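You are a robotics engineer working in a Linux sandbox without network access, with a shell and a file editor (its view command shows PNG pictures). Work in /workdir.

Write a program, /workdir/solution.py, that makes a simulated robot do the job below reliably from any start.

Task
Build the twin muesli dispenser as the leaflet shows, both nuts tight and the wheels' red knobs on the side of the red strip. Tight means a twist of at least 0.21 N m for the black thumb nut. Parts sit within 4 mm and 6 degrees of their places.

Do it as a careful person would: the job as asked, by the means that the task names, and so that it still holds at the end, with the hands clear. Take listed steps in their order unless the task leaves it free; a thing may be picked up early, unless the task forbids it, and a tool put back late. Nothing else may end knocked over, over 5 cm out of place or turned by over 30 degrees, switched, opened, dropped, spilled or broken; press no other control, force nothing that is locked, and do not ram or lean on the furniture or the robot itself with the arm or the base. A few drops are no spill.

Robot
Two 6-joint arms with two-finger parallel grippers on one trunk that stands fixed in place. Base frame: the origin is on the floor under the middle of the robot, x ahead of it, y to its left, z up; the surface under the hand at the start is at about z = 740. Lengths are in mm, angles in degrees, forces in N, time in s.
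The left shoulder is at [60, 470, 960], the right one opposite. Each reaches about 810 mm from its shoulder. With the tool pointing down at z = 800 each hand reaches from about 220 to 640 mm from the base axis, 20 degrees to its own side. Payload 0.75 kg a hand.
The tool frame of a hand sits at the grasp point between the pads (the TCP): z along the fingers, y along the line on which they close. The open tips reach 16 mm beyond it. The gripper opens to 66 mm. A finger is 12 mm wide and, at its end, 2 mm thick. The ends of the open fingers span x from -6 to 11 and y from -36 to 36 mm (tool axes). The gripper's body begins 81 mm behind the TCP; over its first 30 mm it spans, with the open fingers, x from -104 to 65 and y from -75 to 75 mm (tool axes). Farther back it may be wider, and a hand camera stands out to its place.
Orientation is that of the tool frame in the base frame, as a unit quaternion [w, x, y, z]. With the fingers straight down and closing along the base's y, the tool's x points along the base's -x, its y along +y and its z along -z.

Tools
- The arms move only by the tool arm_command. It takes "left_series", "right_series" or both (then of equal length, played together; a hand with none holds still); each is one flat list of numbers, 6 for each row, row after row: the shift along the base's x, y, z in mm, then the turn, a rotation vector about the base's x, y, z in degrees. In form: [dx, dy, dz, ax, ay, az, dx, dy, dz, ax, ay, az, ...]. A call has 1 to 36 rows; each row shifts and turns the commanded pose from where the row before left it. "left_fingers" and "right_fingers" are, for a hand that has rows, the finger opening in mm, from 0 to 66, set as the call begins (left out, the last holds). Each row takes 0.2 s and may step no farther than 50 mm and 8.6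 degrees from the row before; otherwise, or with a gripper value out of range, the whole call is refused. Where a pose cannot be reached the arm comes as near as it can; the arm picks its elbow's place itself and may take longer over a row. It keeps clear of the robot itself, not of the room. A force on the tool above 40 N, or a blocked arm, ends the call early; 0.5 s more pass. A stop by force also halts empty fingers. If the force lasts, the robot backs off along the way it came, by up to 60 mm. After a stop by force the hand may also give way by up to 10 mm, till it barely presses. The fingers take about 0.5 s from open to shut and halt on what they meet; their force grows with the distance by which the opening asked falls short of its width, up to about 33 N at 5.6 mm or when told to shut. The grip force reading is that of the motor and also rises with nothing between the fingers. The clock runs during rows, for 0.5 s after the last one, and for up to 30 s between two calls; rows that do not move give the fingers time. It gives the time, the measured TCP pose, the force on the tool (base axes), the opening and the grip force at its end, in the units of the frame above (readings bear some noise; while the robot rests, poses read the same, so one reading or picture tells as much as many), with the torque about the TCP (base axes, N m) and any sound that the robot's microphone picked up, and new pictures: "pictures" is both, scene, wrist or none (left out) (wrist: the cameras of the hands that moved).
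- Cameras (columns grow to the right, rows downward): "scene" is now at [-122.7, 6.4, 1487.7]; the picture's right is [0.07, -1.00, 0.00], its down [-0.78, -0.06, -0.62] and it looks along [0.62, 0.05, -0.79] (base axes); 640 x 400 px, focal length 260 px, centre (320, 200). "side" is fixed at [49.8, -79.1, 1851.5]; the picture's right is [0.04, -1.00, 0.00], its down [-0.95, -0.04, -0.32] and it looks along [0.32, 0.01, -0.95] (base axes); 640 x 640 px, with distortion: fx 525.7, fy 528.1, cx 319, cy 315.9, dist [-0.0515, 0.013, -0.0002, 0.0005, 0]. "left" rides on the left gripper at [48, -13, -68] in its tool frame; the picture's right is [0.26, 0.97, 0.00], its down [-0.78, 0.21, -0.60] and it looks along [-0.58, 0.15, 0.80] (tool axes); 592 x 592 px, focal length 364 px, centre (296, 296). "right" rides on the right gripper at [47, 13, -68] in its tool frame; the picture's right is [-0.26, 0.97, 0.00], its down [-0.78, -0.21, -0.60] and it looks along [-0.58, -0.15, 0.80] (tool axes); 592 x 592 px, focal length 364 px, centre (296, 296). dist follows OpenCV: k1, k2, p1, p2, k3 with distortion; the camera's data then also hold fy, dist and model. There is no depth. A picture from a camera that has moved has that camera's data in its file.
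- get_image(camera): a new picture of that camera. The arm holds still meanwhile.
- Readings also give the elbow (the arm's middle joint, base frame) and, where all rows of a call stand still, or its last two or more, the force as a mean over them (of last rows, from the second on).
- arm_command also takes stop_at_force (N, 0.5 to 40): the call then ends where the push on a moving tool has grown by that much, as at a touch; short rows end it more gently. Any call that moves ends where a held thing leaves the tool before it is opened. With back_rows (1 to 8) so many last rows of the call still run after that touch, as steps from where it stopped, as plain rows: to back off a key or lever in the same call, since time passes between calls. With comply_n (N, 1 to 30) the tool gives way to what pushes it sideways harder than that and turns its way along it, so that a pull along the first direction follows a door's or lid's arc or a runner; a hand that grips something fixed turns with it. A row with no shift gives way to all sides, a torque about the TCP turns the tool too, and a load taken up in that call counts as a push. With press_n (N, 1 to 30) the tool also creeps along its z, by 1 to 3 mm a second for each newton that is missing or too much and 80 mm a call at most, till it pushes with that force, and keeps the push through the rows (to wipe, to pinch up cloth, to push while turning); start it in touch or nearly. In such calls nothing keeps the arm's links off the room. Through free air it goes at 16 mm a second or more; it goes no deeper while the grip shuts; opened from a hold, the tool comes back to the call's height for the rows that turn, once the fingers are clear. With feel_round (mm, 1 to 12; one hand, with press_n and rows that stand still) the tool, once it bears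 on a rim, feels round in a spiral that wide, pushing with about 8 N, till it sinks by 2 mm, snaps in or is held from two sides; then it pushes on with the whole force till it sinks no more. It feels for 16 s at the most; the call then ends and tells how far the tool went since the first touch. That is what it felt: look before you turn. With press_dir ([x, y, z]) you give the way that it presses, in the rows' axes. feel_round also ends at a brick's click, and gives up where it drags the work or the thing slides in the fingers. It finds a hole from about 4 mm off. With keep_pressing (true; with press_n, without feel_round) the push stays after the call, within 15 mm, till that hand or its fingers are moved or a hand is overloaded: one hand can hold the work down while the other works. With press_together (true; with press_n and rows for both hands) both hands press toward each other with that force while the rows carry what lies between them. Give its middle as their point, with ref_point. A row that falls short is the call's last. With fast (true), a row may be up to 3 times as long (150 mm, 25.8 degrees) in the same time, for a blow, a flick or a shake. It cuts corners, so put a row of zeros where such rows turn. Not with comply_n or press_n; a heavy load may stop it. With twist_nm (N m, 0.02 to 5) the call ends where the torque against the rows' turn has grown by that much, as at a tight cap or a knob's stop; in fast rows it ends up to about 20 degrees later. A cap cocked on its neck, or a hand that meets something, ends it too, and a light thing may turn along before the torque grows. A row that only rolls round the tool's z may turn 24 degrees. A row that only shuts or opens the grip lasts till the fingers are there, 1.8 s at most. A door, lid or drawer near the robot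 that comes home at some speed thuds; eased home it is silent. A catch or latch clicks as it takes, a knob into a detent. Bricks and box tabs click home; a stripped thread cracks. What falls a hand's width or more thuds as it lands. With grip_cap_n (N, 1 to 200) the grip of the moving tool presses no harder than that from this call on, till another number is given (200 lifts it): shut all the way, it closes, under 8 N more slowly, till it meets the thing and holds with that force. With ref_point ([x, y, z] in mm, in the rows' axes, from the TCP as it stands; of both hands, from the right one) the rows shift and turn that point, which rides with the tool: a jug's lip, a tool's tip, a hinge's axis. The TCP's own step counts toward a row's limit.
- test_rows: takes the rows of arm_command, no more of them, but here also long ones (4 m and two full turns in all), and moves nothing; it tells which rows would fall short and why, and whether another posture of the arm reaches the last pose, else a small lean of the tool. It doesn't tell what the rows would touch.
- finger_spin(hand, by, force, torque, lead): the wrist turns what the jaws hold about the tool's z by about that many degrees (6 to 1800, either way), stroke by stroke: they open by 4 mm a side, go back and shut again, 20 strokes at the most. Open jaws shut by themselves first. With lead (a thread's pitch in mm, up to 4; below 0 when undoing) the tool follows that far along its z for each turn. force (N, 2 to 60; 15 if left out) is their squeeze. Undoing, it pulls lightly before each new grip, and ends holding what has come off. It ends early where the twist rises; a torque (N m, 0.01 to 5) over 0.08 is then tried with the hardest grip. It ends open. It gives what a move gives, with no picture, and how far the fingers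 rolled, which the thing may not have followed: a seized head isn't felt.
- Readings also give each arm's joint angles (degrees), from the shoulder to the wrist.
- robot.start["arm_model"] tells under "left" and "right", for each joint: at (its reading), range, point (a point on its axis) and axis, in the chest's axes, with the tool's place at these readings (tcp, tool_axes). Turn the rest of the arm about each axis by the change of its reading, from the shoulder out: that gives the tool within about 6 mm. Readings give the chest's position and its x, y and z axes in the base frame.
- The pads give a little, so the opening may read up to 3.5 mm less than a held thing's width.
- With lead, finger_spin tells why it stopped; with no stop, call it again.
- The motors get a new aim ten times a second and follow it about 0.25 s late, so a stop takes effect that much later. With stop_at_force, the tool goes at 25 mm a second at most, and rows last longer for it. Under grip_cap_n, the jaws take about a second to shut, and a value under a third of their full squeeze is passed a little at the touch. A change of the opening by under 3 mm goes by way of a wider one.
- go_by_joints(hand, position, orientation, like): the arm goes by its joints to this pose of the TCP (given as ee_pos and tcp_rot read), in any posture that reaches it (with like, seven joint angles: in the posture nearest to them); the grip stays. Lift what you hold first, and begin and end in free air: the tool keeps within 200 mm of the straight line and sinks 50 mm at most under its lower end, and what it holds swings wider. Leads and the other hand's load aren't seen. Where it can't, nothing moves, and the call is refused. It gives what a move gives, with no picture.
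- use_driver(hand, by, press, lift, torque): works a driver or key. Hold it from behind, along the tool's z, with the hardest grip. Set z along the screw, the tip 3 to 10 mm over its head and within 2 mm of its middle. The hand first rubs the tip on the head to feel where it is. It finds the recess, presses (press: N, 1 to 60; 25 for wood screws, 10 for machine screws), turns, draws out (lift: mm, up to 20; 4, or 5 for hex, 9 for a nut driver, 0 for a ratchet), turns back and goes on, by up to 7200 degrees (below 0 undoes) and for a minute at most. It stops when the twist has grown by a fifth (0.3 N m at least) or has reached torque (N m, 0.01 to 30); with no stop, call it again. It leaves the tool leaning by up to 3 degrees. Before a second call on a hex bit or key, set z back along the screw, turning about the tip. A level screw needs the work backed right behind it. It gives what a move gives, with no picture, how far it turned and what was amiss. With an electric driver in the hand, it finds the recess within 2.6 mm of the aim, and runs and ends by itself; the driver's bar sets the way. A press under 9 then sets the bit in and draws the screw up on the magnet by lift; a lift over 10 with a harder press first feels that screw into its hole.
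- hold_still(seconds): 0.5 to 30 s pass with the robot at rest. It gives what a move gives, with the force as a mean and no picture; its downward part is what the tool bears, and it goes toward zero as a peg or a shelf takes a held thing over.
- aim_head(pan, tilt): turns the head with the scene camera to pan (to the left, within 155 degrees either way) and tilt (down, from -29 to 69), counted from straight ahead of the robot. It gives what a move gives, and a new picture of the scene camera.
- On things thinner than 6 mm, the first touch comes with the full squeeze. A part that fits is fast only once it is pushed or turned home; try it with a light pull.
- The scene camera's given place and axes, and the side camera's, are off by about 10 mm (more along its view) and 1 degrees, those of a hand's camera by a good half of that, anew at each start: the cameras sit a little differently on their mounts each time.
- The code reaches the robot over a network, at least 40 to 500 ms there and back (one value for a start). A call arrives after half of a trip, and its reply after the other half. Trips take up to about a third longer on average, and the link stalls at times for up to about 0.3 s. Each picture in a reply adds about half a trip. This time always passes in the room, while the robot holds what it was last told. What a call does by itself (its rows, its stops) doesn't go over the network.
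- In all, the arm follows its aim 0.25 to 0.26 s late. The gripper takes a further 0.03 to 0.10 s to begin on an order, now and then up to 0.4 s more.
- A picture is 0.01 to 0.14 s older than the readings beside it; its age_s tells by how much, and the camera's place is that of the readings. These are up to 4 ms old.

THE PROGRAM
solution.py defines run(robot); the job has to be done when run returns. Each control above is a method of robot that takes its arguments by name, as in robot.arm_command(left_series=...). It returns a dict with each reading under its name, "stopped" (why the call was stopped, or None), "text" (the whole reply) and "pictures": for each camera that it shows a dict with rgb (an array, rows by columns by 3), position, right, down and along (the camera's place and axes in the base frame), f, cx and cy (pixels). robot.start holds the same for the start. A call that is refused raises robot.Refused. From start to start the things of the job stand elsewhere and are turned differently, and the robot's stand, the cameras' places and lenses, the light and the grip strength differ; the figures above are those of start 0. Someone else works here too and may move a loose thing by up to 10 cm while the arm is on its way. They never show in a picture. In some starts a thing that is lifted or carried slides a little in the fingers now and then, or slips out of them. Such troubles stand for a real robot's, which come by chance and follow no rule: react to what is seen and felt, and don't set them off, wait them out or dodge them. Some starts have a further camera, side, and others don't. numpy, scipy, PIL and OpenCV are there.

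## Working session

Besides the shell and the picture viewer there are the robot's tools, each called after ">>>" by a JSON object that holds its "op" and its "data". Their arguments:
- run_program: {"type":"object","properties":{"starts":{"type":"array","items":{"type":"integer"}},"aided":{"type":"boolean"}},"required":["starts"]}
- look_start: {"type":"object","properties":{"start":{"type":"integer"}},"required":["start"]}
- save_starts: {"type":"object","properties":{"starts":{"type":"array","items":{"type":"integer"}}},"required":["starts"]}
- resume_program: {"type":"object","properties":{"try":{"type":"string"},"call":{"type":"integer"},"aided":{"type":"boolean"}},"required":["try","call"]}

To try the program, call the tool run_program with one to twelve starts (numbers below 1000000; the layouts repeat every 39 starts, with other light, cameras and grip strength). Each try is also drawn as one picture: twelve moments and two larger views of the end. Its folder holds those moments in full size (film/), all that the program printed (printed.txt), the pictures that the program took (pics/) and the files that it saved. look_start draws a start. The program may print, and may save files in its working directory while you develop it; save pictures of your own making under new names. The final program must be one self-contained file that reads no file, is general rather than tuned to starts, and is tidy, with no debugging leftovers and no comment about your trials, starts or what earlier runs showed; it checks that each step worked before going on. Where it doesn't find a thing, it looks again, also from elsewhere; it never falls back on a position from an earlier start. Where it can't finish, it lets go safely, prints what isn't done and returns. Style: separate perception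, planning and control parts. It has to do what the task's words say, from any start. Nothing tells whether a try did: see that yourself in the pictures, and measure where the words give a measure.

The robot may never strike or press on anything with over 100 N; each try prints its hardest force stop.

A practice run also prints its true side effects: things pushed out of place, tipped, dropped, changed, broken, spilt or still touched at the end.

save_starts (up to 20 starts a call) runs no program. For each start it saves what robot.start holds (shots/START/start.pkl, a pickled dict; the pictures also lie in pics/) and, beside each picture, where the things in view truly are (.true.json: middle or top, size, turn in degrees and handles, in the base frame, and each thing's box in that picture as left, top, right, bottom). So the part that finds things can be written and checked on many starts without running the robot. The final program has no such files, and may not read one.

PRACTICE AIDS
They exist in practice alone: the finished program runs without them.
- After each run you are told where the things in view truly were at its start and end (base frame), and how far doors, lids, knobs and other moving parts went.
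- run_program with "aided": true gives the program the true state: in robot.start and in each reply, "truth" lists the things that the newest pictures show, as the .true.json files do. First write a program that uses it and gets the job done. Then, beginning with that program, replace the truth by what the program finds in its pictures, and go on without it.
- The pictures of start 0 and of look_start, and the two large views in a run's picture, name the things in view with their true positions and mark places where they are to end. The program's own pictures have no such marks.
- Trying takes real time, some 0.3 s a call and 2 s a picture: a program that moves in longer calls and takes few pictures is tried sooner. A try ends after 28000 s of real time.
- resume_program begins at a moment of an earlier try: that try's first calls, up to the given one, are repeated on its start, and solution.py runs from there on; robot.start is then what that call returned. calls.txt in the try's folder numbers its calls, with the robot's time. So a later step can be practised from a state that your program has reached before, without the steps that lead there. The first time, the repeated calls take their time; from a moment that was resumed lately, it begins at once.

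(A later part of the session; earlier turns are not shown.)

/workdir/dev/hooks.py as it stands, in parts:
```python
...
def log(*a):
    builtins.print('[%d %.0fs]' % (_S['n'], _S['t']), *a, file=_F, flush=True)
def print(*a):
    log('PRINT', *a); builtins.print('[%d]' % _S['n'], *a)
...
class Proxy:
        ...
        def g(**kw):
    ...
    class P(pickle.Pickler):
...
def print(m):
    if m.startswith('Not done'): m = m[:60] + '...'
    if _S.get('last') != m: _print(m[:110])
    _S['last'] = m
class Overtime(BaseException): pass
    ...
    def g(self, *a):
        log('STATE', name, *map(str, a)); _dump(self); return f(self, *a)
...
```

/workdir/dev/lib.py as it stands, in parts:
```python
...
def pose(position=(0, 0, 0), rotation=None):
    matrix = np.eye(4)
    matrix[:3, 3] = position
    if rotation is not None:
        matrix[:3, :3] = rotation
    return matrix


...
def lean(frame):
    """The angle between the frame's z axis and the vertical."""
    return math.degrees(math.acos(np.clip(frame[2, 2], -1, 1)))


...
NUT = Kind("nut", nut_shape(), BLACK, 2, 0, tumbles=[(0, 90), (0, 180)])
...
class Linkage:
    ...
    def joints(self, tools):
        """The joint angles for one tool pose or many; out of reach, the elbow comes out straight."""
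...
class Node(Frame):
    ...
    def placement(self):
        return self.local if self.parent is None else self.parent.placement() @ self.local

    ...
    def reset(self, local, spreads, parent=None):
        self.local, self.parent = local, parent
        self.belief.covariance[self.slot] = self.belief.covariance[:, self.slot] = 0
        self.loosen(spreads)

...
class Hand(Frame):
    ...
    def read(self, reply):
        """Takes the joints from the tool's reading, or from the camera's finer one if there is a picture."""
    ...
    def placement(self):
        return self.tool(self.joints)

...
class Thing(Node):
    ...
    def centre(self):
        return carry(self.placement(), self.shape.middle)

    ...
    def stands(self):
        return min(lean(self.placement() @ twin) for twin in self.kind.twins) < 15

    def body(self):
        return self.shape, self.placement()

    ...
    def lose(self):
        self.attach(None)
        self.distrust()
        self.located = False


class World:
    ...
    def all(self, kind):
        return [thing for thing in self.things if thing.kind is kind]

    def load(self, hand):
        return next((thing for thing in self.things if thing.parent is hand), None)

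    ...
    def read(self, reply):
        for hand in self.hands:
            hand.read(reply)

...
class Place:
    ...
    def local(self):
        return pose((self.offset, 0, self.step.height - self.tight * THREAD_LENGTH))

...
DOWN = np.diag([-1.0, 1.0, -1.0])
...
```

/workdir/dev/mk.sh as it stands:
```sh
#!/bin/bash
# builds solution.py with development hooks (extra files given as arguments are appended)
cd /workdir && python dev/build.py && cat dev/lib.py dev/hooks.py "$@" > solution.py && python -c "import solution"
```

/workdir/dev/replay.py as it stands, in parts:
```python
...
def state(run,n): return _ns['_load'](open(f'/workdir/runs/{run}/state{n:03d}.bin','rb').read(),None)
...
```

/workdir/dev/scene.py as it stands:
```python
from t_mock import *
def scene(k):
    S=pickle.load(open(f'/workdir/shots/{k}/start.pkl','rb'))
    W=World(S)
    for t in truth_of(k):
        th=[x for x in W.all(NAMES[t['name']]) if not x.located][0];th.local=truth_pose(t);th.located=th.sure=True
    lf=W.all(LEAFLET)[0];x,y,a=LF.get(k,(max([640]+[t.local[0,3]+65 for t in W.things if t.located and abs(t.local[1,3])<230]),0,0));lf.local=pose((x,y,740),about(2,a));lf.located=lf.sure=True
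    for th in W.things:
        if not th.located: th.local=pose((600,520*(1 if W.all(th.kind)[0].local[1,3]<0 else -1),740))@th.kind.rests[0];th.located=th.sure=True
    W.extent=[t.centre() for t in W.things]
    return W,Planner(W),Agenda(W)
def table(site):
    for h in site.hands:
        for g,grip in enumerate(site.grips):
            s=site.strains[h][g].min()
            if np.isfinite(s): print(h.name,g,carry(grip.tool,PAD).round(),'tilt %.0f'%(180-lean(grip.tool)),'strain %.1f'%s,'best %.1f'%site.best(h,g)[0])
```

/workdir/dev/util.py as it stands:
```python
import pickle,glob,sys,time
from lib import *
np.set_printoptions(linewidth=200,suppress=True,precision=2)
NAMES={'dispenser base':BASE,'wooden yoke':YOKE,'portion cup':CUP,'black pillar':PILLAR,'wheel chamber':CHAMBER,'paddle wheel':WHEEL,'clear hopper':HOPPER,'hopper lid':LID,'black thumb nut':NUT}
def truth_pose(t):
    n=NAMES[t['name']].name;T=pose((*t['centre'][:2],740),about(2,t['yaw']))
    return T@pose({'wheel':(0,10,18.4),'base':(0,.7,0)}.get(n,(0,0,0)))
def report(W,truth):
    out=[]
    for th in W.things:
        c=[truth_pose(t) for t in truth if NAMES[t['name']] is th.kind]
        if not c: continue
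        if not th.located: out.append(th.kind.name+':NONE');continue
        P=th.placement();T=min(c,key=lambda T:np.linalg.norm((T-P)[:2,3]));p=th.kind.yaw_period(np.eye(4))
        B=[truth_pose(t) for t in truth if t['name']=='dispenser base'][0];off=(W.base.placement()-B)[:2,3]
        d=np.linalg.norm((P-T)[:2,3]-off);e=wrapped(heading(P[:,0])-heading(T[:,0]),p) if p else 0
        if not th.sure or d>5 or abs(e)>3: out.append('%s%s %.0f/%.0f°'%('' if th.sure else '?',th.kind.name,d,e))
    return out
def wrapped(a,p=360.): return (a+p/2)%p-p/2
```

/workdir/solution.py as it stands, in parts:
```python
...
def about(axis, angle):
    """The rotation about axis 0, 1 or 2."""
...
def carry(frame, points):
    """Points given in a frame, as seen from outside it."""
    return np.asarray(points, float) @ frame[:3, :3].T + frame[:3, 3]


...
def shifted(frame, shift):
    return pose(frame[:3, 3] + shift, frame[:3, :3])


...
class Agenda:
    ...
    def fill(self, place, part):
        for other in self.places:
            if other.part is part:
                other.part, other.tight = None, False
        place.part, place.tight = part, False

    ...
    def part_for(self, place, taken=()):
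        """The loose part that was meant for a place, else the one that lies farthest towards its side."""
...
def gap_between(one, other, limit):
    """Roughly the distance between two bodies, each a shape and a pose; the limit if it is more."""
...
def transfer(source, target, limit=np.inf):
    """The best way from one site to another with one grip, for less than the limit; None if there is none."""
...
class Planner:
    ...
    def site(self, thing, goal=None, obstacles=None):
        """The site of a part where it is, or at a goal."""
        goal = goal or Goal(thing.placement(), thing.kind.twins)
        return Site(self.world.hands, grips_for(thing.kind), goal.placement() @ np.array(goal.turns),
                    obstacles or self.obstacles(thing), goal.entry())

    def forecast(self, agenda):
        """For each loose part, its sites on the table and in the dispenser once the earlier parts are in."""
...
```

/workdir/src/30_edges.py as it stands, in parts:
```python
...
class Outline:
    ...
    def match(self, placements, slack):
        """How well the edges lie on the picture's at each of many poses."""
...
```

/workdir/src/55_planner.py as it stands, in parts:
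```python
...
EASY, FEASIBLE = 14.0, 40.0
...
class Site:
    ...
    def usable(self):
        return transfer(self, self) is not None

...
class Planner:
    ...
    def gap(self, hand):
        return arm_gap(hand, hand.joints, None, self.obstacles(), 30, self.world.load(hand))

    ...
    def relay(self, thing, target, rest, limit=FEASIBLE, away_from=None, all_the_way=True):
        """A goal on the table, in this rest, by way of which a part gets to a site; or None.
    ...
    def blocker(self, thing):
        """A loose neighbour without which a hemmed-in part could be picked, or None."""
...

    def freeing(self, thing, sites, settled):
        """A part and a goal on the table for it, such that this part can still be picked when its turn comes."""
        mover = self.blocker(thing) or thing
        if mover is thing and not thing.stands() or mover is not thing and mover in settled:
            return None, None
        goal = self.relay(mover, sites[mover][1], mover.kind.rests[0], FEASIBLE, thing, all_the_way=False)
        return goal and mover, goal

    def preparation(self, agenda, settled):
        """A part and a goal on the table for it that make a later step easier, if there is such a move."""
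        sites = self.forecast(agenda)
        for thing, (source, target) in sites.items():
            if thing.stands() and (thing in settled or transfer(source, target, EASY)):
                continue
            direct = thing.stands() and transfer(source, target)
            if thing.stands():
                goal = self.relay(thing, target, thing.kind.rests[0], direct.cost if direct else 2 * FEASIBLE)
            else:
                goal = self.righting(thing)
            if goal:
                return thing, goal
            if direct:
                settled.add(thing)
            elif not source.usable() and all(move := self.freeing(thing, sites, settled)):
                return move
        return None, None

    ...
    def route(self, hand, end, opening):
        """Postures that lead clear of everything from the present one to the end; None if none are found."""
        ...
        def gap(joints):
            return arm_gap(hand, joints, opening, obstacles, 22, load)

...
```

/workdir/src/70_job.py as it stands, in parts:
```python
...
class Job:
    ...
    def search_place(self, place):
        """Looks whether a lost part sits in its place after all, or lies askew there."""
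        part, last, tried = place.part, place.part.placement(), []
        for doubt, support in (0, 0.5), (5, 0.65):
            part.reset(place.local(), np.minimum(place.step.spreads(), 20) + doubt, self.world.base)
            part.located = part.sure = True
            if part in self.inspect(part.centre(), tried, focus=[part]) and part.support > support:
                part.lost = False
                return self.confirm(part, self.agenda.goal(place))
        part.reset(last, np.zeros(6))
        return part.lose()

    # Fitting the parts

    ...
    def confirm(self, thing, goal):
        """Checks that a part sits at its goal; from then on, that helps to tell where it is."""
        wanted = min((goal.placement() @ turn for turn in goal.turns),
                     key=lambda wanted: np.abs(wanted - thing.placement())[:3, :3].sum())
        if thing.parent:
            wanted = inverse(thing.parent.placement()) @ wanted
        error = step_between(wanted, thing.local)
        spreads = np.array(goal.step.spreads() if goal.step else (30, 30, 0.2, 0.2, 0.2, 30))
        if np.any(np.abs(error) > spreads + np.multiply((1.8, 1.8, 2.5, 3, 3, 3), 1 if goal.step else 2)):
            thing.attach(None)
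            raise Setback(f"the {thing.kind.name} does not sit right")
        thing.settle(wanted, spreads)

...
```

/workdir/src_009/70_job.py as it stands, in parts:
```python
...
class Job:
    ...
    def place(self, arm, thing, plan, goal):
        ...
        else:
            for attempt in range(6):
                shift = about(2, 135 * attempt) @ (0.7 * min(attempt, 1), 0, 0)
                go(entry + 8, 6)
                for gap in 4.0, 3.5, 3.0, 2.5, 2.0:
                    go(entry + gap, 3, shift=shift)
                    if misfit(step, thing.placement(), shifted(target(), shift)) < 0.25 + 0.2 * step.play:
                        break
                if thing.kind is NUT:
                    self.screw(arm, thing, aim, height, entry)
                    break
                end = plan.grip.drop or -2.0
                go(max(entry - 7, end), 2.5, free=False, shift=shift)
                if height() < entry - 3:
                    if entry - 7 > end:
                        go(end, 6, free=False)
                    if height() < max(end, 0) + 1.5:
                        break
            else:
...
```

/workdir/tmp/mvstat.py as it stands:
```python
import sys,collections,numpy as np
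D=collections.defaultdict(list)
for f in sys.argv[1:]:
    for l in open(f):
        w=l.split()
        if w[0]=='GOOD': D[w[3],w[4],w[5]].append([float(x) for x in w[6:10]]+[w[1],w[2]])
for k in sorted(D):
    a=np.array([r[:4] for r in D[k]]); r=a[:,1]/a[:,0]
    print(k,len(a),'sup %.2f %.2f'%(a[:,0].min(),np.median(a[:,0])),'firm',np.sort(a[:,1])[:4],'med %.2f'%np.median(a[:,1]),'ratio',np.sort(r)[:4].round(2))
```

```bash
cd /workdir && cat > dev/sub.py <<'E'
def sub(p,*pairs):
    p='/workdir/'+p; s=open(p).read()
    for a,b in zip(pairs[::2],pairs[1::2]):
        assert s.count(a)==1,(p,a,s.count(a)); s=s.replace(a,b)
    open(p,'w').write(s)
E
cd dev && python - <<'E'
from sub import sub
sub('src/55_planner.py',
'''    def freeing(self, thing, sites, settled):
        """A part and a goal on the table for it, such that this part can still be picked when its turn comes."""
        mover = self.blocker(thing) or thing
        if mover is thing and not thing.stands() or mover is not thing and mover in settled:
            return None, None
        goal = self.relay(mover, sites[mover][1], mover.kind.rests[0], FEASIBLE, thing, all_the_way=False)
        return goal and mover, goal

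''','',
'''            elif not source.usable() and all(move := self.freeing(thing, sites, settled)):
                return move
''','''            elif not source.usable():
                mover = self.blocker(thing) or thing
                goal = self.relay(mover, sites[mover][1], mover.kind.rests[0], away_from=thing, all_the_way=False)
                if goal:
                    return mover, goal
''')
sub('src/70_job.py','''        spreads = np.array(goal.step.spreads() if''','''        if thing.kind is NUT:
            error[2] = max(error[2], 0)
        spreads = np.array(goal.step.spreads() if''',
'''                return self.confirm(part, self.agenda.goal(place))
        part.reset(last, np.zeros(6))
        return part.lose()
''','''                self.confirm(part, self.agenda.goal(place))
                return
        part.reset(last, np.zeros(6))
        part.lose()
''')
E
cd ..; python dev/build.py; cd dev; export OMP_NUM_THREADS=1; cat > ../tmp/s17.py <<'E'
from replay import *
import time
J=state('016_start17',13);W,P=J.world,J.planner
t0=time.time();t,g=P.preparation(J.agenda,set());print(t.kind.name,t.centre(),g.local[:3,3],time.time()-t0)
J=state('016_start12',262);W,P=J.world,J.planner;h=W.hands[1];print(h.joints,180-lean(h.placement()))
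J=state('016_start12',263);W,P=J.world,J.planner;h=W.hands[1];print(h.joints,P.gap(h))
print(P.route(h,h.linkage.joints(pose(h.linkage.shoulder * (0, 1.06, 0) + (330, 0, 1080), DOWN)),66))
E
PYTHONPATH=.:$PYTHONPATH python ../tmp/s17.py; (timeout 500 python t_moved.py 016_start14 016_start9 016_start13 016_start15 > ../tmp/mv1.txt 2>&1 &) ; timeout 500 python t_moved.py 016_start19 016_start21 016_start25 016_start46 > ../tmp/mv2.txt 2>&1; sleep 5; grep -h "WRONG\|UNSEEN\|Error" ../tmp/mv?.txt; python ../tmp/mvstat.py ../tmp/mv?.txt | cut -c1-50 | paste - - -
```

```text
nut [556.63 -85.36 748.47] [ 350. -250.  740.] 9.837549924850464
[38.4  58.47 32.03 15.24 98.84 56.52] 19.253232367202372
[ 37.72  66.03  13.59  16.49 110.44  59.05] 15.459240839235012
[array([ -5.96, -16.51, 103.6 ,  -0.  ,  92.9 ,  -5.96])]
UNSEEN 016_start14 29 cup
UNSEEN 016_start14 77 yoke
IndexError: list index out of range
UNSEEN 016_start19 331 chamber
UNSEEN 016_start21 89 pillar
('base', '0', '0') 25 sup 0.60 0.80 firm [0.6  0.7	('chamber', '0', '0') 16 sup 0.70 0.84 firm [0.7  	('chamber', '0', '1') 3 sup 0.57 0.68 firm [0.57 0
('chamber', '1', '0') 10 sup 0.75 0.89 firm [0.75 	('cup', '0', '1') 8 sup 0.66 0.78 firm [0.66 0.68 	('cup', '1', '0') 9 sup 0.70 0.75 firm [0.7  0.73 
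('hopper', '0', '0') 31 sup 0.59 0.92 firm [0.59 0	('hopper', '0', '1') 1 sup 0.94 0.94 firm [0.94] m	('hopper', '1', '0') 8 sup 0.70 0.82 firm [0.7  0.
('lid', '0', '0') 24 sup 0.57 0.86 firm [0.57 0.73	('lid', '1', '0') 8 sup 0.76 0.82 firm [0.76 0.79 	('nut', '0', '0') 11 sup 0.78 0.84 firm [0.78 0.79
('nut', '1', '0') 8 sup 0.69 0.71 firm [0.69 0.69 	('pillar', '0', '0') 4 sup 0.90 0.93 firm [0.9  0.	('pillar', '0', '1') 7 sup 0.88 0.90 firm [0.88 0.
('pillar', '1', '0') 10 sup 0.83 0.91 firm [0.83 0	('wheel', '0', '0') 19 sup 0.64 0.75 firm [0.64 0.	('wheel', '1', '0') 9 sup 0.77 0.80 firm [0.77 0.7
('yoke', '0', '0') 3 sup 0.96 0.96 firm [0.96 0.96	('yoke', '0', '1') 4 sup 0.74 0.82 firm [0.74 0.8 	('yoke', '1', '0') 4 sup 0.76 0.85 firm [0.76 0.79
```

```bash
cd /workdir/dev; export OMP_NUM_THREADS=1; (timeout 280 python t_mock.py 11 > ../tmp/k1.txt 2>&1 &); timeout 280 python t_mock.py 12 2>&1 | tail -5 | cut -c1-400; sleep 20; tail -5 ../tmp/k1.txt | cut -c1-400; cat > ../tmp/moves.py <<'E'
import pickle,glob,re,numpy as np
for d in sorted(glob.glob('/workdir/runs/01[3-6]_*')):
    try: T=pickle.load(open(d+'/truth.pkl','rb'))
    except Exception: continue
    L=open(d+'/log.txt').read().split('\n')
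    picks=[(int(re.match(r'\[(\d+)',l).group(1)),l.split()[3],np.array(l[l.index('[',3)+1:].split(']')[0].split(),float)) for l in L if ' PICK ' in l]
    ns=sorted(T); first=T[ns[0]]; last={}
    for t0 in first:
        if 'base' in t0['name']: continue
        c0=np.array(t0['centre']); k=t0['name'].split()[-1]
        if any(p[1]==k and np.linalg.norm(p[2][:2]-c0[:2])<20 for p in picks): continue
        seen=[n for n in ns if any(t['name']==t0['name'] and np.linalg.norm(np.array(t['centre'])-c0)<4 for t in T[n])]
        others=[np.array(t['centre']) for t in first if t['name']==t0['name']]
        new=[(n,t) for n in ns if n>seen[-1] for t in T[n] if t['name']==t0['name'] and 20<np.linalg.norm(np.array(t['centre'])-c0)<110 and min(np.linalg.norm(np.array(t['centre'])-o) for o in others)>10]
        if new: n,t=new[0]; print(d[-11:],k,'between',seen[-1],n,c0[:2],'->',t['centre'][:2],'d %.0f'%np.linalg.norm(np.array(t['centre'])-c0),'yaw',t0['yaw'],t['yaw'],'first pick',picks[0][:2] if picks else None,'own',[p[0] for p in picks if p[1]==k and np.linalg.norm(p[2][:2]-t['centre'][:2])<45][:1])
E
python ../tmp/moves.py
```

```text
12 calls 496 sim 1041 cpu 42 s0/288 s0/288 
     The dispenser is built.
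11 calls 579 sim 1148 cpu 47 s24/88 s0/288 
     The dispenser is built.
013_start18 hopper between 34 36 [ 539. -348.] -> [535.0, -257.0] d 91 yaw 12.0 4.0 first pick (14, 'pillar') own [43]
013_start22 chamber between 12 13 [402. 303.] -> [457.0, 261.0] d 69 yaw 21.0 21.0 first pick (13, 'cup') own []
/013_start3 cup between 13 15 [592. -78.] -> [594.0, -150.0] d 72 yaw 90.0 91.0 first pick (21, 'cup') own [21]
/014_start0 wheel between 313 315 [560. 228.] -> [499.0, 259.0] d 68 yaw 3.0 2.0 first pick (13, 'cup') own [322]
/014_start1 hopper between 363 365 [ 570. -449.] -> [537.0, -370.0] d 86 yaw 28.0 23.0 first pick (14, 'cup') own [371]
014_start10 cup between 27 29 [499. 146.] -> [492.0, 201.0] d 55 yaw -144.0 -144.0 first pick (16, 'cup') own [30]
014_start16 cup between 13 14 [554. 359.] -> [471.0, 358.0] d 83 yaw -45.0 -47.0 first pick (22, 'cup') own [22]
014_start25 chamber between 469 471 [598. -60.] -> [639.0, -26.0] d 53 yaw 84.0 84.0 first pick (15, 'wheel') own []
/014_start4 cup between 21 23 [ 401. -234.] -> [477.0, -258.0] d 80 yaw -57.0 -56.0 first pick (12, 'cup') own [29]
/014_start7 cup between 12 13 [328.  99.] -> [300.0, 192.0] d 97 yaw -149.0 -148.0 first pick (21, 'cup') own [21]
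016_start15 chamber between 23 25 [613.  60.] -> [592.0, -31.0] d 93 yaw -26.0 -25.0 first pick (14, 'nut') own [26]
016_start17 nut between 12 13 [580. -22.] -> [553.0, -87.0] d 70 yaw 3.0 3.0 first pick (18, 'wheel') own []
016_start19 hopper between 11 12 [523. 228.] -> [589.0, 242.0] d 67 yaw -9.0 -1.0 first pick (12, 'cup') own [375]
016_start21 wheel between 22 24 [219. 318.] -> [294.0, 372.0] d 92 yaw -59.0 -59.0 first pick (31, 'cup') own [337]
016_start47 yoke between 66 67 [327. -26.] -> [362.0, 34.0] d 69 yaw -93.0 -94.0 first pick (15, 'cup') own [68]
```

```bash
cd /workdir/dev; cat > t_person.py <<'E'
from scene import *
rng=np.random.default_rng(int(os.environ.get('SEED',0)))
def clear(W,th,T):
    c=carry(T,th.shape.middle)
    return 215<c[0]<665 and abs(c[1])<570 and min(gap_between((th.shape,T),o.body(),20) for o in W.things if o is not th)>=12
for k in map(int,sys.argv[1:]):
    W,P,A=scene(k); settled=set(); out=[]; t0=time.time()
    def trial(th,tag):
        T0=th.local
        for _ in range(30):
            T=shifted(T0,about(2,rng.uniform(0,360))[:,0]*rng.uniform(50,100))
            if clear(W,th,T): break
        else: return
        th.local=T; saved={t:t.local for t in W.things}; hops=0; ok=False
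        for hops in range(4):
            sites=P.forecast(A); s,t=sites[th]
            if transfer(s,t) or (tag=='early' and s.usable()): ok=True;break
            m,g=P.preparation(A,set(W.things)-{th})
            if m is None: break
            m.local=g.local
        if not ok or hops: out.append('%s:%s%s%s(%s)'%('ok%d'%hops if ok else 'FAIL',tag,th.kind.name,carry(T,th.shape.middle)[:2].round(),'usable' if P.site(th).usable() else 'hemmed'))
        for t,l in saved.items(): t.local=l
        th.local=T0; return 1
    n=0
    for _ in range(8):
        th,g=P.preparation(A,settled)
        if th is None: break
        n+=trial(th,'early') or 0; th.local=g.local; settled.add(th)
    for place in A.places:
        th=A.part_for(place)
        n+=trial(th,'') or 0
        A.fill(place,th); place.tight=place.step.kind is NUT; th.reset(place.local(),np.zeros(6),W.base)
    print(k,n,'%.0fs'%(time.time()-t0),out,flush=True)
E
export OMP_NUM_THREADS=1; nohup python t_person.py $(seq 0 2 28) > ../tmp/p1.txt 2>&1 &
cd /workdir/dev; export OMP_NUM_THREADS=1; nohup python t_person.py $(seq 1 2 28) > ../tmp/p2.txt 2>&1 &
cd /workdir; dev/mk.sh; sleep 100; cat tmp/p1.txt tmp/p2.txt; wc -l solution.py
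```

```text
0 15 13s []
2 15 16s []
4 15 20s ['ok1:pillar[ 546. -146.](usable)']
6 15 11s []
8 15 16s []
10 15 15s []
1 15 18s ['FAIL:nut[612. -13.](hemmed)']
3 15 16s []
5 16 20s ['ok1:earlychamber[608.  10.](usable)']
7 15 13s []
9 16 23s ['ok1:earlynut[593.  92.](usable)']
2775 solution.py
```

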